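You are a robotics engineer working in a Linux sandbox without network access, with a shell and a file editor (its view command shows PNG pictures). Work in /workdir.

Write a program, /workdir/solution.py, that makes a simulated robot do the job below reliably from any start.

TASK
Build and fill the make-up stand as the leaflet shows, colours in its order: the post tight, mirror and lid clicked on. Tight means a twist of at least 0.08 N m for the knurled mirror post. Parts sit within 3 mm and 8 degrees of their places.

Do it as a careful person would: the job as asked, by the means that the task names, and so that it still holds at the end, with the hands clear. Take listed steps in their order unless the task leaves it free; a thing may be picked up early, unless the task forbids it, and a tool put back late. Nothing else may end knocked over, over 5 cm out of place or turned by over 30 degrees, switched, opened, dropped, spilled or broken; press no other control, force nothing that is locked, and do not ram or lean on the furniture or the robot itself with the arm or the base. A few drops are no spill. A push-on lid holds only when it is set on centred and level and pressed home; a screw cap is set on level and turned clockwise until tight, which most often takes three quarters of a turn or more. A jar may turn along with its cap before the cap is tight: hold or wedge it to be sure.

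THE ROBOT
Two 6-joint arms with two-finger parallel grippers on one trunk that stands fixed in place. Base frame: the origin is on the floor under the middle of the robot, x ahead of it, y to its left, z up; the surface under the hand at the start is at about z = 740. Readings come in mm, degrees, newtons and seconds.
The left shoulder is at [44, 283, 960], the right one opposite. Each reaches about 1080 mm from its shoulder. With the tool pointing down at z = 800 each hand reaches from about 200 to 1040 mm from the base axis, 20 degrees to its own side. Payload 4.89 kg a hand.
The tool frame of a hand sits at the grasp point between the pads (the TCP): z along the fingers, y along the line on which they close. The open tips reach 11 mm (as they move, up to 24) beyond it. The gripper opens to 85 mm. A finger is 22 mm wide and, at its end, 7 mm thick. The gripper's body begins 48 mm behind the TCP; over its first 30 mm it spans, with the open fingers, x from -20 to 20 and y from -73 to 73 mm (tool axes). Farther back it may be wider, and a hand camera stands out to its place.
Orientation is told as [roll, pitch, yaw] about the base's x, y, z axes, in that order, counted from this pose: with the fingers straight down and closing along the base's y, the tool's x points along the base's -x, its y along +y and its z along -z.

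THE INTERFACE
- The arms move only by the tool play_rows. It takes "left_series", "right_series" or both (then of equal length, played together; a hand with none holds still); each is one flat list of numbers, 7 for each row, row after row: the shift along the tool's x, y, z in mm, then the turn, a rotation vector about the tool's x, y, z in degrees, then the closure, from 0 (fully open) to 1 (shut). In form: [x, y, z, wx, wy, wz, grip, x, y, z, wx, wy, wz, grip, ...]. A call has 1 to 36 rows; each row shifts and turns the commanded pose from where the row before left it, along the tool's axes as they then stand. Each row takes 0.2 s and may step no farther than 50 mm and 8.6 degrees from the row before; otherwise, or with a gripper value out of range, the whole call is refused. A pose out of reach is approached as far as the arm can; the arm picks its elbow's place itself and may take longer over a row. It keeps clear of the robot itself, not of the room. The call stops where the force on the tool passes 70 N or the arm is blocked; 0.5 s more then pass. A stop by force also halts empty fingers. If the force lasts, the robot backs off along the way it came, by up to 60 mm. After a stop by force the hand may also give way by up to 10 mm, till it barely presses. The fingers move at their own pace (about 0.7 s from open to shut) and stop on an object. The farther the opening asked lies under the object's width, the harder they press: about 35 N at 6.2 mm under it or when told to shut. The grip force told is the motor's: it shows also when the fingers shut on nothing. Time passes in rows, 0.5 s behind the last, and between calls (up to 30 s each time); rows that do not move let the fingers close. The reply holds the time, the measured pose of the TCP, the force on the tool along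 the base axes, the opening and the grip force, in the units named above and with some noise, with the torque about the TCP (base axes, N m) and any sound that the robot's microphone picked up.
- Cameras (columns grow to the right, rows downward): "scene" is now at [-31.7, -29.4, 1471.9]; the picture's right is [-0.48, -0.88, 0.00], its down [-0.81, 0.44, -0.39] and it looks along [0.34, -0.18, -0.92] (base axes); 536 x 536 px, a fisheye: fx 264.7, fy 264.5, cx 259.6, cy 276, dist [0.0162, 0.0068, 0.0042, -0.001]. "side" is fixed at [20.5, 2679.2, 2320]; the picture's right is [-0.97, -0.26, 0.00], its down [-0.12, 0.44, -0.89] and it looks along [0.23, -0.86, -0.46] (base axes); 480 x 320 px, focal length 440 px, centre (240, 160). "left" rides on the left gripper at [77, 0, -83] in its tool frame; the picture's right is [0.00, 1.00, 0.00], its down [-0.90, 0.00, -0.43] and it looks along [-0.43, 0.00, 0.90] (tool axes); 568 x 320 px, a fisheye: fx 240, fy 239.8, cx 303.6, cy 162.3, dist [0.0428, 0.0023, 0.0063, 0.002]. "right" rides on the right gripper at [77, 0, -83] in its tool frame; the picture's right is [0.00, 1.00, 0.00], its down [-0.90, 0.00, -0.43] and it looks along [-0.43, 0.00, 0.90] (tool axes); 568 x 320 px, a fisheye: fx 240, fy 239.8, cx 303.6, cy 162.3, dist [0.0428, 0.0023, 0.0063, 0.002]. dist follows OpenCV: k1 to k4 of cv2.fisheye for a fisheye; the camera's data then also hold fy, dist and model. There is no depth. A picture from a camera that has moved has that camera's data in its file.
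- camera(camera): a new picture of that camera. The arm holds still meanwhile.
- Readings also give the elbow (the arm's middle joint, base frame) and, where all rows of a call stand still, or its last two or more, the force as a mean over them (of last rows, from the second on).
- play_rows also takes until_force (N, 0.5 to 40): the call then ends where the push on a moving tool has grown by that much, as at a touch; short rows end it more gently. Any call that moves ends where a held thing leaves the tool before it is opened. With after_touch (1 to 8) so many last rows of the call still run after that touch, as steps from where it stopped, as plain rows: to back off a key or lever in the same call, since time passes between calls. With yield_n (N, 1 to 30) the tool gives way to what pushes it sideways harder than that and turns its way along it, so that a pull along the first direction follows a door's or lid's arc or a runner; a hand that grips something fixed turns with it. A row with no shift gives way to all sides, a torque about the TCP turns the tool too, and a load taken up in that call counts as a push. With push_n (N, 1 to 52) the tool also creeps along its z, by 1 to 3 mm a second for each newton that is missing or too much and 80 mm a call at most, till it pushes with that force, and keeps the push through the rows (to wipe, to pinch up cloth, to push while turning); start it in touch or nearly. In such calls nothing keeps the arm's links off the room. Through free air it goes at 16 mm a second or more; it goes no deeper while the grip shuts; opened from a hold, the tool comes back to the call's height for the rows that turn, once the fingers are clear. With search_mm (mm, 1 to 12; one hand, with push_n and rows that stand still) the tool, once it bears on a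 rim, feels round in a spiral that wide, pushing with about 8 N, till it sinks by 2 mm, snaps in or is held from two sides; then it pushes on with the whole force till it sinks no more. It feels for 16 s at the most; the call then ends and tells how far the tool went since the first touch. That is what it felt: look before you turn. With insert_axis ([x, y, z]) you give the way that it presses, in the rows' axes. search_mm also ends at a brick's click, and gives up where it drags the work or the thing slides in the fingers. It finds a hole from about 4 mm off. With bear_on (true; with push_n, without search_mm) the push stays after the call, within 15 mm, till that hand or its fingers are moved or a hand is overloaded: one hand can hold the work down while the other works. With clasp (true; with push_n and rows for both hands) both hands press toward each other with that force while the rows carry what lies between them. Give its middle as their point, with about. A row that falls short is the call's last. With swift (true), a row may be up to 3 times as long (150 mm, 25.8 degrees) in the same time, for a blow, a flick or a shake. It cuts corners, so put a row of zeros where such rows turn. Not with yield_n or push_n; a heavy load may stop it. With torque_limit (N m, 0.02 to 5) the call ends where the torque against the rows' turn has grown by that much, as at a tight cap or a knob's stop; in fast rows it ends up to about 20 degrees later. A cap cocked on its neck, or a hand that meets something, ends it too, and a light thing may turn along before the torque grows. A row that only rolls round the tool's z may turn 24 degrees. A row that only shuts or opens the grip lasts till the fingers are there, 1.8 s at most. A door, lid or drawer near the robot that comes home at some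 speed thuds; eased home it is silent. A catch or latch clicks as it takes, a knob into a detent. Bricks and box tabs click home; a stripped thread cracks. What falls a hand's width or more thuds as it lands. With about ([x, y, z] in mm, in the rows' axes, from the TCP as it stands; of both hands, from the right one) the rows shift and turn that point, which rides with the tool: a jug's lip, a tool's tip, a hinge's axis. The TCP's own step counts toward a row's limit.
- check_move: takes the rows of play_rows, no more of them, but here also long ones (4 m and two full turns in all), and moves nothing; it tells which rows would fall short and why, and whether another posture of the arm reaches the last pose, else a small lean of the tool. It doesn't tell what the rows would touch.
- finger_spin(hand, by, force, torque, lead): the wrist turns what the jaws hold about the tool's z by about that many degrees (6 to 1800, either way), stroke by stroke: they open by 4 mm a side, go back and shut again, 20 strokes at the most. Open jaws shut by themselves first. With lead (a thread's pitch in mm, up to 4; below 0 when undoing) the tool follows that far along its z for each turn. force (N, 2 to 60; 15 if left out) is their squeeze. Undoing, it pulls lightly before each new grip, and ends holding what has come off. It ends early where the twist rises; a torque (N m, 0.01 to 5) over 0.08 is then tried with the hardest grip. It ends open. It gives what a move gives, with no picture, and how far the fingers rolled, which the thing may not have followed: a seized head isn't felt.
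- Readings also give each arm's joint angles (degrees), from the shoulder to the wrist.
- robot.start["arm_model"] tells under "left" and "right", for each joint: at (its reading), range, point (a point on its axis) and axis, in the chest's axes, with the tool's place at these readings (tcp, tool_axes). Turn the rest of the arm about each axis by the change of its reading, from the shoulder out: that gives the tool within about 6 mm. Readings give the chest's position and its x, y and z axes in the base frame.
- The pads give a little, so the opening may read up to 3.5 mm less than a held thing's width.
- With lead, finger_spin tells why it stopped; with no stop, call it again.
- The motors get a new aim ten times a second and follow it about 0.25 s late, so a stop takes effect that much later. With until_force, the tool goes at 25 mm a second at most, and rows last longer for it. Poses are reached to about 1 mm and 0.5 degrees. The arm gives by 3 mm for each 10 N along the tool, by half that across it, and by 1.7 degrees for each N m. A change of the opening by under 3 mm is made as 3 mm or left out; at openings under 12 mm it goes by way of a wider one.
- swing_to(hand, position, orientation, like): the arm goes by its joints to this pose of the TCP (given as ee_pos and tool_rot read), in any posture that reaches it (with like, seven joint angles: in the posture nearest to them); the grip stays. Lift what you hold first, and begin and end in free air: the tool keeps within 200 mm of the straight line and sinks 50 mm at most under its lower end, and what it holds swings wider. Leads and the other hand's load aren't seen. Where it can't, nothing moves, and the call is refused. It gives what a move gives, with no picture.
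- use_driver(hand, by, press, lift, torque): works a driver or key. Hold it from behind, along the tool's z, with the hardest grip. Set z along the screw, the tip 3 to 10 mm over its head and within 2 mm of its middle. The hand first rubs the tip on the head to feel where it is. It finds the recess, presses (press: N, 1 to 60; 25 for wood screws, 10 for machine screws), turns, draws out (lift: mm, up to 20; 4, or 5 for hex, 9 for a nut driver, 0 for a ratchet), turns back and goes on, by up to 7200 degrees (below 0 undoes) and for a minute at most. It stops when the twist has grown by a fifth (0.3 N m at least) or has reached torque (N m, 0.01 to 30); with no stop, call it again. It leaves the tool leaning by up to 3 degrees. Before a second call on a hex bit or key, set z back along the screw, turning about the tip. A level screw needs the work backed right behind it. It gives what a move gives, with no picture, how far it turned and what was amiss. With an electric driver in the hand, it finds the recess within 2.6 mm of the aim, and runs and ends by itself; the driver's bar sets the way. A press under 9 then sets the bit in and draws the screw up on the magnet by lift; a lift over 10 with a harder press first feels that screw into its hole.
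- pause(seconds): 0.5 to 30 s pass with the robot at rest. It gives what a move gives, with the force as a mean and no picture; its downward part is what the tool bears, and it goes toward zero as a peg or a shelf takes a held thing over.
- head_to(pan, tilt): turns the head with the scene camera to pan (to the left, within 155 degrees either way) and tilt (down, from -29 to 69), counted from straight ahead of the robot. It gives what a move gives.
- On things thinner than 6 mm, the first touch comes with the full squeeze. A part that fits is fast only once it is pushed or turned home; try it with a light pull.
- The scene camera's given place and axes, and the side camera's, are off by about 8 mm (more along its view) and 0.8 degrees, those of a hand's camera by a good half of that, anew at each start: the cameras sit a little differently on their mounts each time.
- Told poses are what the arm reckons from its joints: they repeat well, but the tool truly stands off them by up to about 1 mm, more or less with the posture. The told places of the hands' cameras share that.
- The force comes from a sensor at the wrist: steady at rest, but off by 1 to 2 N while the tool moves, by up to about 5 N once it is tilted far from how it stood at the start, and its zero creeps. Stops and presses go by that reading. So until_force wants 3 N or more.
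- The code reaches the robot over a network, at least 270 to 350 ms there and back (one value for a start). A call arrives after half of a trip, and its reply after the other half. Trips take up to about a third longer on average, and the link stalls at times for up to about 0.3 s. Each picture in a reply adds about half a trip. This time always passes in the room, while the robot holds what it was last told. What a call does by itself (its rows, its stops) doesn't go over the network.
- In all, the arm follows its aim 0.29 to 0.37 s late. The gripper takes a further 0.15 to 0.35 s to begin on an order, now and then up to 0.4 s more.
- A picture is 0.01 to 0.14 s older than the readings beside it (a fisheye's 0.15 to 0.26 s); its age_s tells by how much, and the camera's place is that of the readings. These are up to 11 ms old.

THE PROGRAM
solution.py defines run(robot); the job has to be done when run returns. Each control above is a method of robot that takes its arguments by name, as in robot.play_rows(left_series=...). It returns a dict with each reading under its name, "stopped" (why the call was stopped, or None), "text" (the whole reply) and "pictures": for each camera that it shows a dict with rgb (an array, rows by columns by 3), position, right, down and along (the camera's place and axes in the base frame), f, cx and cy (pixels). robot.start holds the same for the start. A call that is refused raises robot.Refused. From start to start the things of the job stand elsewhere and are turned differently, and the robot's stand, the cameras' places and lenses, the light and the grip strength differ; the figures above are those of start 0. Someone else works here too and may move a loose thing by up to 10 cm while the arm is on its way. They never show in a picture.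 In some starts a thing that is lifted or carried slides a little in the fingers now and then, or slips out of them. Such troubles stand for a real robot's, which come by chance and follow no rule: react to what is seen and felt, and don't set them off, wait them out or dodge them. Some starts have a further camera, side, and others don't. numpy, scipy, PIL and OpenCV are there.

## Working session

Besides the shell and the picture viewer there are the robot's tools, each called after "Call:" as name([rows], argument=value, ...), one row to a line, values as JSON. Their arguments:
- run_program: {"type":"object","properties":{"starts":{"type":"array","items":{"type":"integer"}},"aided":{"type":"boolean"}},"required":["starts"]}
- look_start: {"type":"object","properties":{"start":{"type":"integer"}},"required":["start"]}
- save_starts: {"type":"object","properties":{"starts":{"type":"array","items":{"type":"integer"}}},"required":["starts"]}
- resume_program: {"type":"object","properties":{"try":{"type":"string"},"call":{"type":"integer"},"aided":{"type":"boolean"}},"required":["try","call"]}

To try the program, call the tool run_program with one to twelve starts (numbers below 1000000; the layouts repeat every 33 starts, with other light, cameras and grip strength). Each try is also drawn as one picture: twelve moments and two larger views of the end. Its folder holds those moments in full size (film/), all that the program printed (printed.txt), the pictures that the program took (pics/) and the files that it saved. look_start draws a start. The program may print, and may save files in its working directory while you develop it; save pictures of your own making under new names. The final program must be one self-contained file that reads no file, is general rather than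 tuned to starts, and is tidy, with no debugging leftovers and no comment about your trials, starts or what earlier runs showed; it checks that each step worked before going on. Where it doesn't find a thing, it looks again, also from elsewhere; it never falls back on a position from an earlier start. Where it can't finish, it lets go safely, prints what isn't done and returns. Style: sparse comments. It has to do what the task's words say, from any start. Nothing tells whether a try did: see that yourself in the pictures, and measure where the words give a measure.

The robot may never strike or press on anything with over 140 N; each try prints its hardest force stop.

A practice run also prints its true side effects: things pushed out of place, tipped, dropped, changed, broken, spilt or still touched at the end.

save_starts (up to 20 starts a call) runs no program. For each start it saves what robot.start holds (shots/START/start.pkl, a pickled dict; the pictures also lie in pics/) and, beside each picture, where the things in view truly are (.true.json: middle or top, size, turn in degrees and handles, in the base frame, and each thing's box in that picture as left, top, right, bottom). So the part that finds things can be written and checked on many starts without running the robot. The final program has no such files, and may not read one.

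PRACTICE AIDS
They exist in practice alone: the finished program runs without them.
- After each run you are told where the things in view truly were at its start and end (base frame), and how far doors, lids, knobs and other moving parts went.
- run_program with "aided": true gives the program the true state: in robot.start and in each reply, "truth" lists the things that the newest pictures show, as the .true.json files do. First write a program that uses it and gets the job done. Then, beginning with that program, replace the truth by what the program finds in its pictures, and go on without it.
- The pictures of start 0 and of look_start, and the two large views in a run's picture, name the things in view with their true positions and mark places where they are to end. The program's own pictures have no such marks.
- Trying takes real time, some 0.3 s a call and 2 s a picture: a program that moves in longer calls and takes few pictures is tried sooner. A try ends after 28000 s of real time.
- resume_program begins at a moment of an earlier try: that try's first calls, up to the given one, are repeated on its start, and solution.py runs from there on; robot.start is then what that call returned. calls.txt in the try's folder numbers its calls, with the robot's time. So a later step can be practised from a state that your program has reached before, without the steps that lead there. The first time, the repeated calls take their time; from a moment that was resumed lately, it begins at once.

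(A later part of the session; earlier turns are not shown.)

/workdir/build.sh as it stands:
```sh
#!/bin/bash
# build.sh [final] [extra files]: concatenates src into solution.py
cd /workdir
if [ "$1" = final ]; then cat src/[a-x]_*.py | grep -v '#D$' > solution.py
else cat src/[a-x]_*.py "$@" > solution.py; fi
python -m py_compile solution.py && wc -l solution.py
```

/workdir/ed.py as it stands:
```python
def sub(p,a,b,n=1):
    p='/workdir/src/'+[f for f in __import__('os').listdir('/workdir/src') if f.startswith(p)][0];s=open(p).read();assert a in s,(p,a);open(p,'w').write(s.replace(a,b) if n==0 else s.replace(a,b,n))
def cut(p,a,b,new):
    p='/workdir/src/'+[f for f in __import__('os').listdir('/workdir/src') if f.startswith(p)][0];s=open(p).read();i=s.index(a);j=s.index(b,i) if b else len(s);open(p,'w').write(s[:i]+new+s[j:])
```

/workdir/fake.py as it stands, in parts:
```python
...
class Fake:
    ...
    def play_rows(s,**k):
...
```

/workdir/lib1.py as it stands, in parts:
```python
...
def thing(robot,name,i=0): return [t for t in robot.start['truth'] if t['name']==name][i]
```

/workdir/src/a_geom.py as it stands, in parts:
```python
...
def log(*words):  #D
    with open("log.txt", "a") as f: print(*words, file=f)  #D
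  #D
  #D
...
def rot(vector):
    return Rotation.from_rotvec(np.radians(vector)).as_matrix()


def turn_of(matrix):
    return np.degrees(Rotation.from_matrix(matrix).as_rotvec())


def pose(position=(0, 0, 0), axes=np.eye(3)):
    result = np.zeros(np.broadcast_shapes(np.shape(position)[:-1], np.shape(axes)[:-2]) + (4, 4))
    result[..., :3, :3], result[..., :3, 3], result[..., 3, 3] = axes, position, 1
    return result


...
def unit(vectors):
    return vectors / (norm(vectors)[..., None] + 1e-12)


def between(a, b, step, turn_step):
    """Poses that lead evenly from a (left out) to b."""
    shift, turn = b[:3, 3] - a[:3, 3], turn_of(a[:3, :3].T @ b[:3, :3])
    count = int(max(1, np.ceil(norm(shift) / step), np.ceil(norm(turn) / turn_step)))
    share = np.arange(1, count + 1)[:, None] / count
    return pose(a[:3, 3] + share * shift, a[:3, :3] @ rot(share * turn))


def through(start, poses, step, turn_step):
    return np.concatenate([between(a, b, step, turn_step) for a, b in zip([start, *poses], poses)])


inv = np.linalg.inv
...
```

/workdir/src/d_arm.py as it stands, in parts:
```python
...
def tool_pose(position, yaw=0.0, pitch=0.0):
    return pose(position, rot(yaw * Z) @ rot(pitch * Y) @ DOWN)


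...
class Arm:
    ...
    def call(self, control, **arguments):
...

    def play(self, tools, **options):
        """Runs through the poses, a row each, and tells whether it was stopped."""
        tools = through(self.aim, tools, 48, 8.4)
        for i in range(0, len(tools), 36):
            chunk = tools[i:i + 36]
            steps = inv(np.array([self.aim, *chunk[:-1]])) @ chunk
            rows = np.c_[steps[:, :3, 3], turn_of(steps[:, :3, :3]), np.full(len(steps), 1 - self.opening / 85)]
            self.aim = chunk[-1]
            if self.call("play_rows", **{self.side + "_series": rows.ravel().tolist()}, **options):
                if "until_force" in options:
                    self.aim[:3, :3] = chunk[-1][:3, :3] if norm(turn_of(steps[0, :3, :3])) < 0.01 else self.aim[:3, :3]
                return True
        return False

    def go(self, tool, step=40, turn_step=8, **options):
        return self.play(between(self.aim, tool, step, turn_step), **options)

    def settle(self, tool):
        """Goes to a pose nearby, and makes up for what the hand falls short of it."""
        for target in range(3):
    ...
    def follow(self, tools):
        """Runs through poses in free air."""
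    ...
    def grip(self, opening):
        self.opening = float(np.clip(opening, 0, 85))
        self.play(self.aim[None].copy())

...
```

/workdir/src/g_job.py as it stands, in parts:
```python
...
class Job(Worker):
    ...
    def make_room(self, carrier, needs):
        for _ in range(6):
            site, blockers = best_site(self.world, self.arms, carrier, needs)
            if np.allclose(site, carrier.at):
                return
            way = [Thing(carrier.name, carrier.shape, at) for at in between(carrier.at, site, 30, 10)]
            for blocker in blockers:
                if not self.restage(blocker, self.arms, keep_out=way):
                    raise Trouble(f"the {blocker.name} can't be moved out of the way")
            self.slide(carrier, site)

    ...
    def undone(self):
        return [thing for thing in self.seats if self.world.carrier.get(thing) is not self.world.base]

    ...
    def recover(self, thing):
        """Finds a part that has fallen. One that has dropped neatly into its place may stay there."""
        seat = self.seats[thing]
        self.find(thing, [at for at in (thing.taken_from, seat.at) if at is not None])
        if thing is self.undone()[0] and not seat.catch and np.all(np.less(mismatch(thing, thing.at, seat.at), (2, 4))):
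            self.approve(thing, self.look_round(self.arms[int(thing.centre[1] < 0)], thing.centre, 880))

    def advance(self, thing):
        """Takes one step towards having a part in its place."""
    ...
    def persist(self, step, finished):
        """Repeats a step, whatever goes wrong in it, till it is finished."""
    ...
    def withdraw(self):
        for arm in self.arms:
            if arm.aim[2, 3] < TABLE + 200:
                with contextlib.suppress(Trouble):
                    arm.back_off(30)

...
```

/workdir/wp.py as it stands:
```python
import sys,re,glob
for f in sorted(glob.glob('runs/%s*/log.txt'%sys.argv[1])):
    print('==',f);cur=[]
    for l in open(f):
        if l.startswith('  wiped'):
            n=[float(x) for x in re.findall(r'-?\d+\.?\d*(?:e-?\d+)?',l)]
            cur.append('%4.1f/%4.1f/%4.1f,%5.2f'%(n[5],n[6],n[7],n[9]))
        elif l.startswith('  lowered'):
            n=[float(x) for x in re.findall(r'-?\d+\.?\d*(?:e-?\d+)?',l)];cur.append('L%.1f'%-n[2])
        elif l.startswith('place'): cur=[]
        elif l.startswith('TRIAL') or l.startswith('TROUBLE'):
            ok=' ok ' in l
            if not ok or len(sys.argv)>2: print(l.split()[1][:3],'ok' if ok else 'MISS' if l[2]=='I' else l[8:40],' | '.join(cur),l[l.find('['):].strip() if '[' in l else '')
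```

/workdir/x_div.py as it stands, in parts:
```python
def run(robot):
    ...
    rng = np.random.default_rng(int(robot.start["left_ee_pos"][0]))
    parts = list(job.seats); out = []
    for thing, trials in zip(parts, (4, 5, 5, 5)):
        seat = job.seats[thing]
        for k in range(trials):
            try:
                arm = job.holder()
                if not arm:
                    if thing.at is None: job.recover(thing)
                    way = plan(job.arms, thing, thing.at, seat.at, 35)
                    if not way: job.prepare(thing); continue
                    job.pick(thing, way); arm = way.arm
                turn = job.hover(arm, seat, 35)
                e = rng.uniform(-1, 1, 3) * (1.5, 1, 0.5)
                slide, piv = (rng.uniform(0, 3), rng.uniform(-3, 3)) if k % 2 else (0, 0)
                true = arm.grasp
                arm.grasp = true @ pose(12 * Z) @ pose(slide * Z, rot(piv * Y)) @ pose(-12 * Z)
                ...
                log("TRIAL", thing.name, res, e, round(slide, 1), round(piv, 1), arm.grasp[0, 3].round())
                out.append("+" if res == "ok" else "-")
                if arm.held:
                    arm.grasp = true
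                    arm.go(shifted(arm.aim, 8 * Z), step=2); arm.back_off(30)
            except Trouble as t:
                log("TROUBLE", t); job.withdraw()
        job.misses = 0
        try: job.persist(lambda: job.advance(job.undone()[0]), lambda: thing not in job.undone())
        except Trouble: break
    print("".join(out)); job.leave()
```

```bash
cd /workdir; grep -B10 'TRIAL.*not go in' runs/015_start36/log.txt | cut -c1-150 | head -34;  grep -B10 'TRIAL.*not go in' runs/015_start45/log.txt | cut -c1-150 | head -24
```

```text
  wiped (7, 7) [ 1.13  0.21 -2.3 ] [ 0.88  0.53 -0.19] [-0.09  0.13 -0.01]
   left 961.8 [814.  220.2 808.4] [0.8 1.1 0.9] 4.1 []
  lowered [ 0.4   8.28 -0.4 ]
  wiped (1.5, 5) [ 0.67  0.15 -0.95] [ 1.89  2.78 -0.08] [-0.03  0.07  0.01]
  wiped (-2.5, 3) [-0.04 -0.33 -0.55] [0.55 0.32 0.45] [-0.08  0.09 -0.04]
  wiped (-1.8, 1.5) [-0.48 -1.   -0.95] [0.01 1.6  0.4 ] [-0.06  0.19 -0.03]
  wiped (-1.8, -2.2) [ 0.5  -0.91  0.1 ] [0.76 0.93 0.  ] [-0.07  0.1  -0.03]
  wiped (-5, -5) [ 0.87 -0.33  2.6 ] [1.14 0.75 1.23] [-0.07  0.17 -0.07]
   left 1018.0 [805.4 222.2 805.8] [0.8 0.6 1.1] 4.1 []
  lowered [  2.76  -0.23 -13.4 ]
TRIAL first short divider the first short divider does not go in [0.07 0.86 0.12] 0 0 -17.0
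--
  wiped (7, 7) [-0.39  0.7  -1.09] [1.05 0.95 0.2 ] [-0.13  0.13 -0.01]
   left 1693.8 [847.1 194.2 808.7] [1.  0.8 0.9] 4.1 []
  lowered [-0.29  8.7  -0.01]
  wiped (1.5, 5) [ 0.34 -0.38 -0.53] [0.73 0.84 0.64] [-0.12  0.09 -0.02]
  wiped (-2.5, 3) [-0.62 -0.4  -0.81] [0.42 0.62 0.73] [-0.12  0.05 -0.  ]
  wiped (-1.8, 1.5) [-1.08 -1.33 -1.05] [0.22 1.11 0.51] [-0.15  0.18 -0.  ]
  wiped (-1.8, -2.2) [-0.26 -0.97  1.5 ] [0.62 1.93 1.7 ] [-0.13  0.11 -0.  ]
  wiped (-5, -5) [0.27 0.02 4.3 ] [-0.18  1.79  2.41] [-0.09 -0.07 -0.08]
   left 1749.8 [838.4 196.1 807.5] [1.6 0.6 2.1] 4.1 []
  lowered [  2.06   0.12 -14.8 ]
TRIAL second short divider the second short divider does not go in [-0.83 -0.04 -0.23] 0 0 18.0
--
  wiped (7, 7) [-0.35 -0.6  -2.09] [0.78 1.45 0.92] [-0.22  0.1  -0.02]
   left 2276.5 [773.  199.5 808.7] [1.  0.7 2.4] 4.1 []
  lowered [-0.18  7.71  0.1 ]
  wiped (1.5, 5) [ 0.26 -0.37 -0.18] [0.55 1.35 1.03] [-0.2   0.07 -0.03]
  wiped (-2.5, 3) [-0.57  0.2  -1.48] [0.66 1.75 1.47] [-0.26  0.09 -0.04]
  wiped (-1.8, 1.5) [-0.5  -0.87 -0.27] [-1.45  1.61  0.62] [-0.23  0.22 -0.03]
  wiped (-1.8, -2.2) [-0.31 -1.15  0.6 ] [-2.17 -0.75  1.57] [-0.29  0.11 -0.14]
  wiped (-5, -5) [ 0.45 -0.85  3.8 ] [1.82 2.22 1.74] [-0.17  0.05 -0.16]
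   left 2332.4 [764.6 201.5 807.5] [1.8 1.  1.4] 4.1 []
  lowered [  2.34  -0.54 -14.8 ]
  wiped (7, 7) [0.01 0.4  0.23] [ 0.36  0.48 -0.49] [0.06 0.09 0.01]
   left 389.8 [760.2  35.4 806.9] [-0.2  0.3  1.5] 4.2 []
  lowered [ 1.04 -8.03 -2.79]
  wiped (1.5, 5) [ 0.98  0.22 -1.23] [ 0.52  0.06 -0.39] [-0.02  0.08  0.01]
  wiped (-2.5, 3) [ 1.08  0.28 -1.13] [ 0.42  0.16 -0.7 ] [0.01 0.07 0.  ]
  wiped (-1.8, 1.5) [ 0.96  0.8  -1.13] [ 0.43 -0.94 -0.39] [ 0.01  0.08 -0.07]
  wiped (-1.8, -2.2) [ 0.97  1.66 -0.26] [ 0.19 -0.51 -0.59] [0.01 0.06 0.03]
  wiped (-5, -5) [0.59 0.62 0.12] [ 1.1  -0.19 -0.15] [0.01 0.09 0.02]
   left 447.1 [751.9  34.2 793.2] [-0.2  0.9 -0.3] 4.2 []
  lowered [ 1.62  0.33 -2.23]
TRIAL long divider the long divider does not go in [-1.25 -0.4   0.43] 2.5 2.4 -0.0
--
  wiped (7, 7) [ 0.64  0.05 -0.2 ] [-0.01  0.91 -0.6 ] [ 0.15 -0.01  0.02]
   left 1266.5 [758.4  63.2 808.5] [-0.3  1.   0.3] 4.2 []
  lowered [-0.87 -8.28 -3.31]
  wiped (1.5, 5) [ 0.34  0.41 -0.67] [-0.16  0.61 -0.6 ] [ 0.11 -0.01  0.01]
  wiped (-2.5, 3) [ 0.99  0.48 -1.43] [-0.14  1.21 -0.7 ] [ 0.2  -0.03 -0.01]
  wiped (-1.8, 1.5) [ 0.36  0.97 -0.13] [ 0.85  0.85 -0.7 ] [0.15 0.12 0.01]
  wiped (-1.8, -2.2) [-0.03  0.29  1.7 ] [-0.43  0.93 -0.22] [ 0.15 -0.05  0.03]
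  wiped (-5, -5) [-0.62  0.57  2.37] [-0.12  0.71 -0.9 ] [ 0.14 -0.    0.03]
   left 1322.5 [754.4  71.8 805.9] [-0.2  0.7  0.1] 4.2 []
  lowered [  3.01   0.57 -13.28]
TRIAL second short divider the second short divider does not go in [-0.88 -0.01  0.34] 2.7 2.6 -18.0
--
```

```bash
cd /workdir; grep -h -B1 -A0 '  press' runs/013_start43/log.txt runs/013_start39/log.txt | cut -c1-100 | head -40; python - <<'E'
import re,glob,numpy as np
R={}
for f in glob.glob('runs/015_start*/log.txt'):
    for l in open(f):
        if l.startswith('  wiped'):
            n=[float(x) for x in re.findall(r'-?\d+\.?\d*(?:e-?\d+)?',l)]
            R.setdefault(tuple(n[:2]),[]).append(n[2:8])
for k,v in R.items():
    v=np.array(v);print(k,len(v),v.mean(0).round(1),v.std(0).round(1))
v=np.array(R[(-5,-5)]+R[(-1.8,-2.2)]+R[(7,7)]);v=v[v[:,2]>1];print(v[np.argsort(v[:,2])][:,[2,5]].T)
E
```

```text
  lowered [0.37 0.09 0.35]
  press [0.33 0.09 0.49] [ 0.  -0.9  2.9]
  press [0.47 0.09 0.52] [ 0.  -1.1  5.8]
  press [0.52 0.19 0.61] [-0.5 -1.1  9.5]
  press [0.75 0.29 0.6 ] [-0.5 -1.1 12.9]
  press [1.15 0.08 0.71] [-1.5 -1.1 16. ]
  press [1.29 0.28 0.74] [-2.  -1.3 18.2]
   left 748.4 [855.5 -41.8 916.2] [-1.5 -0.2 21. ] 11.8 ['heard: snap']
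  press [1.24 0.08 1.46] [-1.5 -0.2 21. ]
--
  lowered [-0.34  0.01 -1.06]
  press [-0.34  0.01 -0.86] [1.4 0.2 4.3]
  press [-0.66 -0.05 -0.57] [-0.3 -0.3  7.6]
  press [-0.67  0.17 -0.37] [ 0.4 -0.5 10.8]
   right 873.8 [ 846.2 -157.8  840.2] [ 0.  -0.2 12.9] 17.8 ['heard: snap']
  press [-0.62 -0.14  0.43] [ 0.  -0.2 12.9]
--
  lowered [-0.1   0.25 -0.47]
  press [-0.14  0.15 -0.47] [ 0.4 -0.5  3.6]
  press [-0.14  0.15 -0.37] [ 0.2 -0.3  7.1]
  press [-0.27  0.1  -0.37] [-0.3 -0.4 11.1]
  press [-0.27  0.1  -0.27] [-0.6 -0.1 14.7]
  press [-0.39  0.04 -0.27] [-1.  -0.1 16.4]
  press [-0.39  0.04 -0.17] [-1.5  0.  19.7]
   left 725.3 [828.4  81.7 931.2] [-3.3  0.4 24.3] 12.0 ['heard: snap']
  press [-0.79 -0.45  0.53] [-3.3  0.4 24.3]
--
  lowered [-0.69 -0.42 -1.69]
  press [-0.3  -0.48 -1.58] [0.9 0.4 3.6]
  press [-0.31 -0.52 -1.27] [0.7 0.8 6.9]
  press [-0.25 -0.17 -1.28] [0.1 1.1 9.3]
   left 894.1 [923.3  36.7 840.7] [ 1.3 -0.9 12. ] 17.6 ['heard: snap']
  press [ 0.37  0.2  -0.41] [ 1.3 -0.9 12. ]
(7.0, 7.0) 65 [ 0.   0.  -1.1  0.3  0.6 -0.1] [0.8 0.5 1.3 0.6 0.5 1.3]
(1.5, 5.0) 65 [ 0.   0.  -0.5  0.2  0.5 -0.4] [0.5 0.4 0.3 0.6 0.6 0.6]
(-2.5, 3.0) 65 [ 0.   0.  -1.2  0.1  0.7 -0.1] [0.8 0.5 0.4 0.5 0.7 0.7]
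(-1.8, 1.5) 65 [ 0.1  0.1 -0.9  0.3  0.7 -0.3] [0.9 0.8 0.5 1.2 0.8 0.6]
(-1.8, -2.2) 65 [-0.1  0.1  0.7  0.   0.5 -0.1] [0.6 0.7 1.1 1.1 0.8 0.9]
(-5.0, -5.0) 65 [-0.1  0.1  2.7  0.3  0.7 -0.1] [0.7 0.5 1.6 1.  0.7 0.9]
[[ 1.1   1.1   1.1   1.1   1.1   1.19  1.19  1.2   1.3   1.3   1.3   1.3
   1.39  1.4   1.4   1.4   1.4   1.5   1.5   1.51  1.51  1.55  1.6   1.6
   1.6   1.61  1.61  1.68  1.69  1.7   1.71  1.8   1.8   1.89  1.9   1.95
   2.    2.11  2.34  2.37  2.4   2.42  2.6   2.6   2.6   2.6   2.7   2.79
   2.8   2.8   2.9   2.9   2.92  3.    3.08  3.1   3.2   3.2   3.2   3.2
   3.3   3.4   3.5   3.5   3.5   3.6   3.6   3.6   3.7   3.7   3.7   3.7
   3.7   3.8   3.8   3.8   3.8   3.8   3.9   3.9   3.9   3.9   3.9   3.9
   4.    4.    4.    4.    4.3   4.36  4.6 ]
 [ 1.59 -0.9  -0.81  0.3  -0.89 -1.1   1.88 -0.21  1.7   0.09 -0.7  -0.
  -1.19 -0.8   0.51 -0.8  -0.8  -0.41  1.7   0.11 -0.83 -0.29  1.4   0.41
   1.21  0.7  -0.4  -0.8  -0.1  -0.22  1.05  1.07 -0.7  -0.1  -0.02 -1.09
   2.19  1.44  1.91 -0.9   0.01  0.91  1.23 -0.5  -0.42  0.4  -0.39  1.1
   0.41 -0.29 -0.8  -0.1  -0.49 -0.79 -1.   -0.3  -0.99 -0.6  -1.2   0.9
  -0.9   0.71  0.3  -0.12 -0.7   0.48  1.1   0.49  1.4  -0.6   1.91  0.32
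  -1.3   0.51 -1.2  -0.2  -0.6   1.74 -0.71  0.   -0.41 -0.3  -0.5  -1.42
  -0.59  0.8  -0.92 -0.5   2.41  9.71 -0.8 ]]
```

```bash
cd /workdir; cat > x_exp.py <<'E'


def run(robot):
    job = Job(robot); arm = job.arms[0]
    arm.follow(between(arm.aim, tool_pose((680, 420, 820)), 40, 8)); arm.grip(0)
    def rows(name, rs, **o):
        r = robot.play_rows(left_series=[float(v) for x in rs for v in (*x, 0, 0, 0, 1)], **o)
        log(name, r["time_s"], r["left_ee_pos"], r["left_force"], r["stopped"], [l[:250] for l in r["text"].split("\n") if not l.startswith(("left", "right", "chest", "head ", "time_s", "truth"))])
    circ = lambda n, a, dz=0: [(a * (np.sin(2 * np.pi * (i + 1) / 12) - np.sin(2 * np.pi * i / 12)), a * (np.cos(2 * np.pi * (i + 1) / 12) - np.cos(2 * np.pi * i / 12)), dz) for i in range(n)]
    rows("still", [(0, 0, 0)] * 2)
    for k in range(3): rows("free circ plain", circ(24, 2))
    for k in range(3): rows("free circ until", circ(24, 2), until_force=18)
    rows("still", [(0, 0, 0)] * 2)
    rows("touch", [(0, 0, 2)] * 36, until_force=4)
    rows("press", [(0, 0, 1)] * 4)
    rows("still", [(0, 0, 0)] * 2)
    rows("still until", [(0, 0, 0)] * 2, until_force=18)
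    rows("tiny until", [(0, 0, 0.05)] * 2, until_force=18)
    rows("press until", [(0, 0, 1)] * 4, until_force=18)
    rows("circ until", circ(24, 2), until_force=18)
    rows("circ until", circ(24, 2), until_force=18)
    rows("press", [(0, 0, 1)] * 4)
    rows("circ plain", circ(24, 2))
    rows("circ plain", circ(24, 2))
    rows("up", [(0, 0, -2)] * 5)
    rows("touch", [(0, 0, 2)] * 36, until_force=4)
    for k in range(4): rows("push3", circ(15, 2), push_n=3)
    rows("still", [(0, 0, 0)] * 2)
    rows("up", [(0, 0, -5)] * 10)
E
./build.sh x_exp.py
```

```text
1924 solution.py
```

Call:
run_program(starts=[45], aided=true)

```text
start 45: the program ran to its end; ended at 106 s after 29 calls; force stops 0; side effects: none; picture: runs/016_start45/film.png
truly, at the start (base frame, mm): bamboo stand base middle [784.0, 40.0, 755.0], turned -87.0 degrees; long divider middle [905.0, 285.0, 763.0], turned -90.0 degrees; short divider middle [860.0, 325.0, 763.0], turned -90.0 degrees; short divider middle [815.0, 325.0, 763.0], turned -90.0 degrees; short divider middle [772.0, 325.0, 763.0], turned -90.0 degrees; black brush cup middle [641.0, 101.0, 783.0], turned -115.0 degrees; teal cotton pot middle [936.0, -68.0, 768.0], turned -66.0 degrees; red lipstick middle [617.0, -189.0, 776.0], turned -103.0 degrees; red nail polish middle [769.0, -300.0, 776.0], turned -86.0 degrees; orange lipstick middle [878.0, -421.0, 776.0], turned 179.0 degrees; orange nail polish middle [745.0, -202.0, 776.0], turned 12.0 degrees; pink lipstick middle [1025.0, -305.0, 776.0], turned -109.0 degrees; pink nail polish middle [615.0, -28.0, 776.0], turned -109.0 degrees; purple lipstick middle [656.0, -303.0, 776.0], turned 86.0 degrees; purple nail polish middle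 [870.0, -372.0, 776.0], turned -48.0 degrees; knurled mirror post middle [803.0, 472.0, 751.0], turned 84.0 degrees
truly, at the end (base frame, mm): bamboo stand base middle [784.0, 40.0, 755.0], turned -87.0 degrees; long divider middle [905.0, 285.0, 763.0], turned -90.0 degrees; short divider middle [860.0, 325.0, 763.0], turned -90.0 degrees; short divider middle [815.0, 325.0, 763.0], turned -90.0 degrees; short divider middle [772.0, 325.0, 763.0], turned -90.0 degrees; black brush cup middle [641.0, 101.0, 783.0], turned -115.0 degrees; teal cotton pot middle [936.0, -68.0, 768.0], turned -66.0 degrees; red lipstick middle [617.0, -189.0, 776.0], turned -103.0 degrees; red nail polish middle [769.0, -300.0, 776.0], turned -86.0 degrees; orange lipstick middle [878.0, -421.0, 776.0], turned 179.0 degrees; orange nail polish middle [745.0, -202.0, 776.0], turned 12.0 degrees; pink lipstick middle [1025.0, -305.0, 776.0], turned -109.0 degrees; pink nail polish middle [615.0, -28.0, 776.0], turned -109.0 degrees; purple lipstick middle [656.0, -303.0, 776.0], turned 86.0 degrees; purple nail polish middle [870.0, -372.0, 776.0], turned -48.0 degrees; knurled mirror post middle [803.0, 472.0, 751.0], turned 84.0 degrees
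```

```bash
cd /workdir; cut -c1-420 runs/016_start45/log.txt
```

```text
still 6.7 [679.7, 419.9, 820.1] [-0.1, 0.3, 0.0] None []
free circ plain 12.5 [680.2, 420.8, 820.3] [-0.1, -0.3, -0.2] None []
free circ plain 18.2 [680.2, 420.5, 820.1] [0.3, -0.3, 0.1] None []
free circ plain 24.0 [680.0, 420.8, 819.9] [0.3, -0.6, -0.1] None []
free circ until 29.7 [680.0, 420.6, 819.8] [0.3, 0.0, 0.5] None []
free circ until 35.5 [679.3, 420.4, 820.0] [0.0, 0.2, 0.1] None []
free circ until 41.3 [679.5, 420.1, 820.1] [0.2, 0.2, 0.1] None []
still 42.7 [679.5, 420.1, 820.1] [-0.1, -0.1, -0.1] None []
touch 49.7 [679.7, 420.0, 763.9] [-0.3, -0.1, 1.7] stopped in row 31 (left hand): the force on the tool changed by as much as was asked; the commanded pose now lies on the row's line, as far along as the tool got ["stopped in row 31 (left hand): the force on the tool changed by as much as was asked; the commanded pose now lies on the row's line, as far along as the tool got"]
press 51.5 [679.6, 420.0, 763.8] [-2.7, -0.1, 9.9] None []
still 52.9 [679.6, 420.0, 763.8] [-2.7, 0.1, 10.2] None []
still until 54.3 [679.6, 420.0, 763.8] [-2.6, 0.2, 10.0] None []
tiny until 55.7 [679.6, 420.0, 763.8] [-2.7, 0.1, 10.0] None []
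press until 57.5 [679.6, 420.0, 763.8] [-5.2, -0.3, 19.4] None []
circ until 63.3 [680.1, 419.7, 763.8] [-4.9, -2.9, 19.4] None []
circ until 69.0 [680.1, 419.7, 763.8] [-4.9, -2.9, 19.2] None []
press 70.9 [680.1, 419.7, 763.8] [-4.3, -3.3, 27.7] None []
circ plain 76.7 [680.1, 419.7, 763.8] [-7.6, -3.0, 28.2] None []
circ plain 82.6 [680.1, 419.7, 763.8] [-4.4, -2.9, 28.1] None []
up 84.6 [679.9, 420.0, 763.8] [1.5, -1.7, 4.9] None []
touch 85.9 [679.9, 420.0, 763.9] [0.2, 0.5, 0.9] stopped in row 2 (left hand): the force on the tool changed by as much as was asked; the commanded pose now lies on the row's line, as far along as the tool got ["stopped in row 2 (left hand): the force on the tool changed by as much as was asked; the commanded pose now lies on the row's line, as far along as the tool got"]
push3 89.9 [677.6, 419.1, 763.8] [1.2, 1.5, 3.3] None []
push3 93.8 [675.7, 416.9, 763.7] [1.4, 1.3, 2.9] None []
push3 97.9 [674.0, 415.0, 763.8] [1.4, 1.5, 2.8] None []
push3 101.8 [671.9, 412.4, 763.7] [0.8, 1.9, 2.5] None []
still 103.3 [671.8, 412.3, 763.7] [0.7, 2.1, 2.9] None []
up 106.3 [671.8, 412.2, 812.5] [-0.1, 0.3, -0.5] None []
```

```bash
cd /workdir; cat > x_exp.py <<'E'


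def run(robot):
    job = Job(robot); arm = job.arms[0]
    arm.follow(between(arm.aim, tool_pose((680, 420, 900)), 40, 8))
    def rows(name, r6, g=0):
        r = robot.play_rows(left_series=[*r6, g] * 36)
        log(name, r6, r["left_ee_pos"], r["left_tool_rot"], r["left_width"])
    rows("still", (0, 0, 0, 0, 0, 0))
    for v in (0.04, 0.06, 0.14, 0.16, 0.34, 1.14, -1.16): rows("z", (0, 0, v, 0, 0, 0))
    for v in (0.04, 0.06, 0.14, 0.16, 0.34, 1.14, -1.16): rows("wz", (0, 0, 0, 0, 0, v))
    for g in (0.5, 0.554, 0.606): rows("g", (0, 0, 0, 0, 0, 0), g)
E
./build.sh x_exp.py
```

```text
1907 solution.py
```

Call:
run_program(starts=[45])

```text
start 45: the program ran to its end; ended at 151 s after 19 calls; force stops 0; side effects: none; picture: runs/017_start45/film.png
truly, at the start (base frame, mm): bamboo stand base middle [784.0, 40.0, 755.0], turned -87.0 degrees; long divider middle [905.0, 285.0, 763.0], turned -90.0 degrees; short divider middle [860.0, 325.0, 763.0], turned -90.0 degrees; short divider middle [815.0, 325.0, 763.0], turned -90.0 degrees; short divider middle [772.0, 325.0, 763.0], turned -90.0 degrees; black brush cup middle [641.0, 101.0, 783.0], turned -115.0 degrees; teal cotton pot middle [936.0, -68.0, 768.0], turned -66.0 degrees; red lipstick middle [617.0, -189.0, 776.0], turned -103.0 degrees; red nail polish middle [769.0, -300.0, 776.0], turned -86.0 degrees; orange lipstick middle [878.0, -421.0, 776.0], turned 179.0 degrees; orange nail polish middle [745.0, -202.0, 776.0], turned 12.0 degrees; pink lipstick middle [1025.0, -305.0, 776.0], turned -109.0 degrees; pink nail polish middle [615.0, -28.0, 776.0], turned -109.0 degrees; purple lipstick middle [656.0, -303.0, 776.0], turned 86.0 degrees; purple nail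 polish middle [870.0, -372.0, 776.0], turned -48.0 degrees; knurled mirror post middle [803.0, 472.0, 751.0], turned 84.0 degrees
truly, at the end (base frame, mm): bamboo stand base middle [784.0, 40.0, 755.0], turned -87.0 degrees; long divider middle [905.0, 285.0, 763.0], turned -90.0 degrees; short divider middle [860.0, 325.0, 763.0], turned -90.0 degrees; short divider middle [815.0, 325.0, 763.0], turned -90.0 degrees; short divider middle [772.0, 325.0, 763.0], turned -90.0 degrees; black brush cup middle [641.0, 101.0, 783.0], turned -115.0 degrees; teal cotton pot middle [936.0, -68.0, 768.0], turned -66.0 degrees; red lipstick middle [617.0, -189.0, 776.0], turned -103.0 degrees; red nail polish middle [769.0, -300.0, 776.0], turned -86.0 degrees; orange lipstick middle [878.0, -421.0, 776.0], turned 179.0 degrees; orange nail polish middle [745.0, -202.0, 776.0], turned 12.0 degrees; pink lipstick middle [1025.0, -305.0, 776.0], turned -109.0 degrees; pink nail polish middle [615.0, -28.0, 776.0], turned -109.0 degrees; purple lipstick middle [656.0, -303.0, 776.0], turned 86.0 degrees; purple nail polish middle [870.0, -372.0, 776.0], turned -48.0 degrees; knurled mirror post middle [803.0, 472.0, 751.0], turned 84.0 degrees
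```

```bash
cd /workdir; cut -c1-420 runs/017_start45/log.txt
```

```text
still (0, 0, 0, 0, 0, 0) [679.6, 420.4, 899.8] [0.0, 0.0, 0.0] 85.1
z (0, 0, 0.04, 0, 0, 0) [679.6, 420.4, 899.8] [0.0, 0.0, 0.0] 85.1
z (0, 0, 0.06, 0, 0, 0) [679.5, 420.6, 897.0] [0.0, 0.0, 0.0] 85.1
z (0, 0, 0.14, 0, 0, 0) [679.6, 420.4, 893.0] [0.0, 0.0, 0.0] 85.1
z (0, 0, 0.16, 0, 0, 0) [679.5, 420.3, 885.8] [0.0, 0.0, 0.0] 85.1
z (0, 0, 0.34, 0, 0, 0) [679.6, 420.2, 875.3] [0.0, 0.0, 0.0] 85.1
z (0, 0, 1.14, 0, 0, 0) [679.9, 420.2, 835.4] [0.0, 0.0, 0.0] 85.1
z (0, 0, -1.16, 0, 0, 0) [679.4, 420.0, 878.1] [0.0, 0.0, 0.0] 85.1
wz (0, 0, 0, 0, 0, 0.04) [679.5, 419.9, 878.1] [0.0, 0.0, -1.5] 85.1
wz (0, 0, 0, 0, 0, 0.06) [679.5, 419.9, 878.1] [0.0, 0.0, -3.5] 85.1
wz (0, 0, 0, 0, 0, 0.14) [679.5, 419.8, 878.0] [-0.1, 0.0, -8.6] 85.1
wz (0, 0, 0, 0, 0, 0.16) [679.5, 420.8, 878.1] [-0.1, 0.0, -14.1] 85.1
wz (0, 0, 0, 0, 0, 0.34) [679.5, 420.6, 878.1] [-0.2, 0.0, -26.6] 85.1
wz (0, 0, 0, 0, 0, 1.14) [679.4, 420.3, 878.2] [-0.2, 0.0, -67.6] 85.1
wz (0, 0, 0, 0, 0, -1.16) [679.4, 420.2, 878.2] [-0.2, 0.0, -26.2] 85.1
g (0, 0, 0, 0, 0, 0) [679.4, 420.2, 878.2] [-0.2, 0.0, -25.8] 43.3
g (0, 0, 0, 0, 0, 0) [679.4, 420.2, 878.2] [-0.2, 0.0, -25.8] 38.4
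g (0, 0, 0, 0, 0, 0) [679.4, 420.2, 878.2] [-0.2, 0.0, -25.8] 33.1
```

```bash
cd /workdir
python - <<'E'
from ed import *
cut('d','    def play(self','    def go(self','''    def play(self, tools, **options):
        """Runs through the poses, a row each, and tells whether it was stopped. Shifts count in whole tenths."""
        tools = through(self.aim, tools, 48, 8.3)
        for i in range(0, len(tools), 36):
            start, rows = self.aim, []
            for tool in tools[i:i + 36]:
                step = inv(self.aim) @ tool
                shift, turn = step[:3, 3].round(1), turn_of(step[:3, :3]).round(2)
                self.aim = self.aim @ pose(shift, rot(turn))
                rows += [*shift.tolist(), *turn.tolist(), 1 - self.opening / 85]
            line, straight = unit((self.aim - start)[:3, 3]), np.allclose(start[:3, :3], self.aim[:3, :3], atol=0.01)
            axes, stopped = self.aim[:3, :3], self.call("play_rows", **{self.side + "_series": rows}, **options)
            if stopped:
                if straight and "row's line" in stopped:
                    self.aim = pose(start[:3, 3] + line * (line @ (self.at - start)[:3, 3]), axes)
                return True
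        return False

''')
E
python - <<'E'
s=open('/workdir/x_div.py').read()
s=s.replace("if thing.at is None: job.recover(thing)","if thing.at is None: print(''.join(out), 'dropped'); return")
s=s.replace("""        try: job.persist(lambda: job.advance(job.undone()[0]), lambda: thing not in job.undone())
        except Trouble: break
""","""        for _ in range(6):
            if thing in job.undone() and thing.at is not None:
                try: job.advance(thing)
                except Trouble as t: log("TROUBLE", t); job.withdraw()
        if thing in job.undone(): break
""")
open('/workdir/x_div.py','w').write(s)
E
./build.sh x_div.py; grep -n "stopped\|row's" fake.py | head
```

```text
1939 solution.py
9:    def reply(s,stopped=None):
10:        r={'time_s':round(s.t,1),'stopped':stopped,'text':'heard: snap\ntorque asked for'}
```

Call:
run_program(starts=[36,49,45], aided=true)

```text
start 36: the program ran to its end; ended at 885 s after 263 calls; force stops 0; side effects: none; picture: runs/018_start36/film.png
truly, at the start (base frame, mm): bamboo stand base middle [813.0, 169.0, 755.0], turned -178.0 degrees; long divider middle [1003.0, 386.0, 763.0], turned -76.0 degrees; short divider middle [950.0, 414.0, 763.0], turned -76.0 degrees; short divider middle [906.0, 403.0, 763.0], turned -76.0 degrees; short divider middle [864.0, 393.0, 763.0], turned -76.0 degrees; black brush cup middle [649.0, 351.0, 783.0], turned -174.0 degrees; teal cotton pot middle [1044.0, -193.0, 768.0], turned 66.0 degrees; red lipstick middle [922.0, -312.0, 776.0], turned 131.0 degrees; red nail polish middle [808.0, -171.0, 776.0], turned -54.0 degrees; orange lipstick middle [733.0, 30.0, 776.0], turned 60.0 degrees; orange nail polish middle [790.0, -264.0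, 776.0], turned 11.0 degrees; pink lipstick middle [851.0, -410.0, 776.0], turned -62.0 degrees; pink nail polish middle [682.0, -274.0, 776.0], turned 65.0 degrees; purple lipstick middle [671.0, -57.0, 776.0], turned 176.0 degrees; purple nail polish middle [886.0, -128.0, 776.0], turned 56.0 degrees; knurled mirror post middle [612.0, 84.0, 751.0], turned 146.0 degrees
truly, at the end (base frame, mm): bamboo stand base middle [805.0, 168.0, 755.0], turned -179.0 degrees; long divider middle [717.0, 500.0, 755.0], turned 0.0 degrees; short divider middle [950.0, 414.0, 763.0], turned -76.0 degrees; short divider middle [906.0, 403.0, 763.0], turned -76.0 degrees; short divider middle [864.0, 393.0, 763.0], turned -76.0 degrees; black brush cup middle [649.0, 351.0, 783.0], turned -174.0 degrees; teal cotton pot middle [1044.0, -193.0, 768.0], turned 66.0 degrees; red lipstick middle [922.0, -312.0, 776.0], turned 131.0 degrees; red nail polish middle [808.0, -171.0, 776.0], turned -54.0 degrees; orange lipstick middle [733.0, 30.0, 776.0], turned 60.0 degrees; orange nail polish middle [790.0, -264.0, 776.0], turned 11.0 degrees; pink lipstick middle [851.0, -410.0, 776.0], turned -62.0 degrees; pink nail polish middle [682.0, -274.0, 776.0], turned 65.0 degrees; purple lipstick middle [671.0, -57.0, 776.0], turned 176.0 degrees; purple nail polish middle [886.0, -128.0, 776.0], turned 56.0 degrees; knurled mirror post middle [612.0, 84.0, 751.0], turned 146.0 degrees
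+++-

start 49: the program ran to its end; ended at 2798 s after 716 calls; force stops 0; side effects: none; picture: runs/018_start49/film.png
truly, at the start (base frame, mm): bamboo stand base middle [773.0, -109.0, 755.0], turned -95.0 degrees; long divider middle [968.0, 165.0, 763.0], turned -103.0 degrees; short divider middle [932.0, 214.0, 763.0], turned -103.0 degrees; short divider middle [888.0, 224.0, 763.0], turned -103.0 degrees; short divider middle [847.0, 234.0, 763.0], turned -103.0 degrees; black brush cup middle [662.0, 174.0, 783.0], turned -172.0 degrees; teal cotton pot middle [909.0, -167.0, 768.0], turned -116.0 degrees; red lipstick middle [619.0, -433.0, 776.0], turned 0.0 degrees; red nail polish middle [911.0, -64.0, 776.0], turned 136.0 degrees; orange lipstick middle [810.0, -320.0, 776.0], turned 143.0 degrees; orange nail polish middle [590.0, -358.0, 776.0], turned -61.0 degrees; pink lipstick middle [858.0, -391.0, 776.0], turned -36.0 degrees; pink nail polish middle [620.0, -277.0, 776.0], turned -68.0 degrees; purple lipstick middle [941.0, -403.0, 776.0], turned 63.0 degrees; purple nail polish middle [865.0, -324.0, 776.0], turned -180.0 degrees; knurled mirror post middle [709.0, 80.0, 752.0], turned 5.0 degrees
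truly, at the end (base frame, mm): bamboo stand base middle [743.0, -111.0, 755.0], turned -98.0 degrees; long divider middle [713.0, -106.0, 769.0], turned -98.0 degrees; short divider middle [713.0, -106.0, 769.0], turned 172.0 degrees; short divider middle [718.0, -71.0, 769.0], turned 172.0 degrees; short divider middle [706.0, -142.0, 784.0], turned 172.0 degrees; black brush cup middle [662.0, 174.0, 783.0], turned -172.0 degrees; teal cotton pot middle [909.0, -167.0, 768.0], turned -116.0 degrees; red lipstick middle [619.0, -433.0, 776.0], turned 0.0 degrees; red nail polish middle [911.0, -64.0, 776.0], turned 136.0 degrees; orange lipstick middle [810.0, -320.0, 776.0], turned 143.0 degrees; orange nail polish middle [590.0, -358.0, 776.0], turned -61.0 degrees; pink lipstick middle [858.0, -391.0, 776.0], turned -36.0 degrees; pink nail polish middle [620.0, -277.0, 776.0], turned -68.0 degrees; purple lipstick middle [941.0, -403.0, 776.0], turned 63.0 degrees; purple nail polish middle [865.0, -324.0, 776.0], turned -180.0 degrees; knurled mirror post middle [709.0, 80.0, 752.0], turned 5.0 degrees
+++++-++++++-+++++-

start 45: the program ran to its end; ended at 2280 s after 579 calls; force stops 0; side effects: none; picture: runs/018_start45/film.png
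truly, at the start (base frame, mm): bamboo stand base middle [784.0, 40.0, 755.0], turned -87.0 degrees; long divider middle [905.0, 285.0, 763.0], turned -90.0 degrees; short divider middle [860.0, 325.0, 763.0], turned -90.0 degrees; short divider middle [815.0, 325.0, 763.0], turned -90.0 degrees; short divider middle [772.0, 325.0, 763.0], turned -90.0 degrees; black brush cup middle [641.0, 101.0, 783.0], turned -115.0 degrees; teal cotton pot middle [936.0, -68.0, 768.0], turned -66.0 degrees; red lipstick middle [617.0, -189.0, 776.0], turned -103.0 degrees; red nail polish middle [769.0, -300.0, 776.0], turned -86.0 degrees; orange lipstick middle [878.0, -421.0, 776.0], turned 179.0 degrees; orange nail polish middle [745.0, -202.0, 776.0], turned 12.0 degrees; pink lipstick middle [1025.0, -305.0, 776.0], turned -109.0 degrees; pink nail polish middle [615.0, -28.0, 776.0], turned -109.0 degrees; purple lipstick middle [656.0, -303.0, 776.0], turned 86.0 degrees; purple nail polish middle [870.0, -372.0, 776.0], turned -48.0 degrees; knurled mirror post middle [803.0, 472.0, 751.0], turned 84.0 degrees
truly, at the end (base frame, mm): bamboo stand base middle [759.0, 23.0, 755.0], turned -92.0 degrees; long divider middle [729.0, 24.0, 769.0], turned -92.0 degrees; short divider middle [730.0, 24.0, 769.0], turned 178.0 degrees; short divider middle [731.0, 60.0, 769.0], turned 178.0 degrees; short divider middle [728.0, -12.0, 769.0], turned 178.0 degrees; black brush cup middle [641.0, 101.0, 783.0], turned -115.0 degrees; teal cotton pot middle [936.0, -68.0, 768.0], turned -66.0 degrees; red lipstick middle [617.0, -189.0, 776.0], turned -103.0 degrees; red nail polish middle [769.0, -300.0, 776.0], turned -86.0 degrees; orange lipstick middle [878.0,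 -421.0, 776.0], turned 179.0 degrees; orange nail polish middle [745.0, -202.0, 776.0], turned 12.0 degrees; pink lipstick middle [1025.0, -305.0, 776.0], turned -109.0 degrees; pink nail polish middle [615.0, -28.0, 776.0], turned -109.0 degrees; purple lipstick middle [656.0, -303.0, 776.0], turned 86.0 degrees; purple nail polish middle [870.0, -372.0, 776.0], turned -48.0 degrees; knurled mirror post middle [803.0, 472.0, 751.0], turned 84.0 degrees
++++++++++++-++++++
```

```bash
cd /workdir; python wp.py 018 | cut -c1-260 | head -30; grep -c resync runs/018*/log.txt runs/015*/log.txt
```

```text
== runs/018_start36/log.txt
lon MISS -0.5/ 0.2/-0.2,-0.05 | L-0.0 |  0.1/ 0.3/-0.3, 0.01 | -3.4/ 0.9/ 5.9,-0.12 | -3.2/ 0.3/ 4.0,-0.05 | -2.5/ 0.2/ 4.6,-0.07 | -5.5/ 0.7/ 9.6,-0.22 | L13.4 [ 0.34 -0.88 -0.34] 0.5 2.7 -61.0
the the long divider does not go in
 -0.4/ 0.2/-0.2,-0.05 | L-1.9 | -0.1/ 0.8/-0.2,-0.03 | -3.1/ 1.1/ 4.0,-0.10 | -3.3/ 0.3/ 3.0,-0.10 | -3.4/ 1.3/ 3.7,-0.02 | -5.9/ 1.1/ 9.2,-0.15 | L14.4 
the the long divider does not go in
 -0.1/-0.2/-0.6, 0.00 | L-1.5 | -0.7/ 0.7/-0.8,-0.08 | -3.3/ 1.8/ 4.3,-0.11 | -3.0/ 0.9/ 3.2,-0.06 | -3.2/ 0.1/ 3.1, 0.07 | -7.0/ 0.3/ 7.6,-0.06 | L14.8 
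the the long divider does not go in
 -0.2/ 0.4/-0.3, 0.01 | L-0.1 | -0.7/ 0.9/-0.4,-0.09 | -3.3/-1.0/ 3.7,-0.10 | -3.4/ 1.1/ 2.8,-0.02 | -2.8/ 0.9/ 3.1, 0.17 | -7.4/ 0.7/ 7.4, 0.04 | L15.0 
the the long divider does not go in
 -0.6/ 0.8/-0.4,-0.07 | L-0.0 | -0.9/ 1.1/-0.3,-0.11 | -3.5/-0.5/ 3.8,-0.14 | -3.7/ 1.5/ 3.1,-0.11 | -2.7/ 1.0/ 4.0, 0.17 | -7.6/ 0.8/ 7.6, 0.02 | L15.0 
the the long divider does not go in
 -0.8/ 0.5/-0.4,-0.09 | L0.4 | -0.5/ 1.0/ 0.0,-0.09 | -3.1/ 0.9/ 4.0,-0.06 | -3.6/ 0.6/ 3.9,-0.11 | -2.5/ 0.3/ 4.0, 0.18 | -7.8/ 0.6/ 7.6,-0.14 | L15.2 
the the long divider does not go in
 -0.3/ 0.6/-0.4,-0.01 | L-0.0 | -0.6/ 0.9/-0.4,-0.09 | -3.3/ 1.2/ 3.9,-0.15 | -2.4/ 1.6/ 3.1,-0.08 | -2.3/ 1.3/ 3.4, 0.17 | -6.6/ 0.8/ 7.1, 0.10 | L14.6 
== runs/018_start45/log.txt
sec MISS  0.0/ 0.7/-0.5, 0.01 | L3.5 |  0.2/ 0.4/-0.9, 0.03 | -0.1/ 1.1/-0.9,-0.02 | -0.2/ 1.0/-0.8,-0.03 | -0.3/ 0.7/-0.6,-0.03 | -0.2/ 1.1/ 4.2, 0.02 | L12.9 [-0.23 -0.17 -0.01] 2.7 2.9 -18.0
== runs/018_start49/log.txt
fir MISS  0.1/ 0.6/-1.4, 0.03 | L2.9 |  0.1/ 0.6/-1.1, 0.01 | -0.7/-0.2/-1.0,-0.10 | -0.8/ 0.5/-1.1,-0.10 | -0.0/-0.3/-1.3,-0.02 | -1.0/ 0.8/ 5.0, 0.14 | L13.5 [0.39 0.41 0.1 ] 2.8 2.1 -19.0
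sec MISS  0.4/ 1.1/-0.7, 0.05 | L2.1 |  0.6/ 0.7/-0.4, 0.08 |  0.6/ 0.4/-0.9, 0.08 | -0.2/ 0.9/-0.9,-0.03 |  0.1/ 0.4/-1.4, 0.02 |  0.5/ 0.0/ 5.6, 0.13 | L13.2 [ 0.47 -0.77 -0.09] 1.2 2.4 -19.0
thi MISS  1.4/-0.1/-0.7, 0.19 | L-0.1 |  1.1/ 0.4/-1.2, 0.16 |  1.1/-0.7/-0.4, 0.15 |  1.1/-0.5/-0.7, 0.15 |  2.1/ 0.1/-0.4, 0.32 |  1.6/ 0.5/ 5.2, 0.32 | L13.3 [ 0.29 -0.17 -0.37] 0 0 -18.0
the the third short divider does not  0.8/ 0.1/-0.6, 0.13 | L-0.3 |  0.6/-0.3/-0.6, 0.07 |  1.2/ 0.8/-0.8, 0.16 |  1.0/-0.1/-1.1, 0.14 |  1.2/ 0.1/-0.6, 0.15 |  0.9/ 0.3/ 5.0, 0.25 | L13.5 
the the third short divider does not  2.0/ 0.2/-1.4, 0.27 | L0.2 |  0.6/ 0.4/-0.8, 0.09 |  1.2/-0.7/-0.8, 0.15 |  0.7/ 0.6/-1.2, 0.06 |  0.5/-0.1/-0.9, 0.07 |  1.6/ 0.2/ 5.4, 0.28 | L13.4 
the the third short divider does not  1.9/ 0.8/-0.7, 0.24 | L0.0 |  1.3/ 0.3/-1.3, 0.17 |  1.5/-0.3/-0.2, 0.21 |  1.3/-0.0/-1.2, 0.18 |  2.3/ 0.4/-0.6, 0.30 |  1.4/-0.2/ 6.1, 0.30 | L13.4 
the the third short divider does not  1.6/ 0.3/-0.1, 0.23 | L0.1 |  1.3/ 0.7/-0.2, 0.15 |  1.9/-1.3/ 0.5, 0.26 |  1.7/-0.1/-1.2, 0.23 |  0.9/-1.4/-0.3, 0.17 |  3.9/ 0.1/ 4.8, 0.20 | L11.9 
the the third short divider does not  1.6/-0.3/-0.5, 0.22 | L0.1 |  2.0/-0.3/-0.5, 0.26 |  1.8/ 0.4/-0.8, 0.25 |  1.8/-0.3/ 0.1, 0.24 |  1.8/ 0.2/-0.1, 0.24 |  1.7/-0.5/ 4.3, 0.24 | L12.9 
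the the third short divider does not  1.4/ 0.3/-0.0, 0.21 | L-0.1 |  2.6/-0.3/-0.4, 0.35 |  1.2/-0.1/-0.3, 0.17 |  1.4/-0.5/-0.2, 0.18 |  1.9/ 0.1/ 0.1, 0.27 |  2.6/-0.7/ 4.9, 0.34 | L12.6 
runs/018_start36/log.txt:2
runs/018_start45/log.txt:0
runs/018_start49/log.txt:5
runs/015_start36/log.txt:6
runs/015_start45/log.txt:5
runs/015_start49/log.txt:149
```

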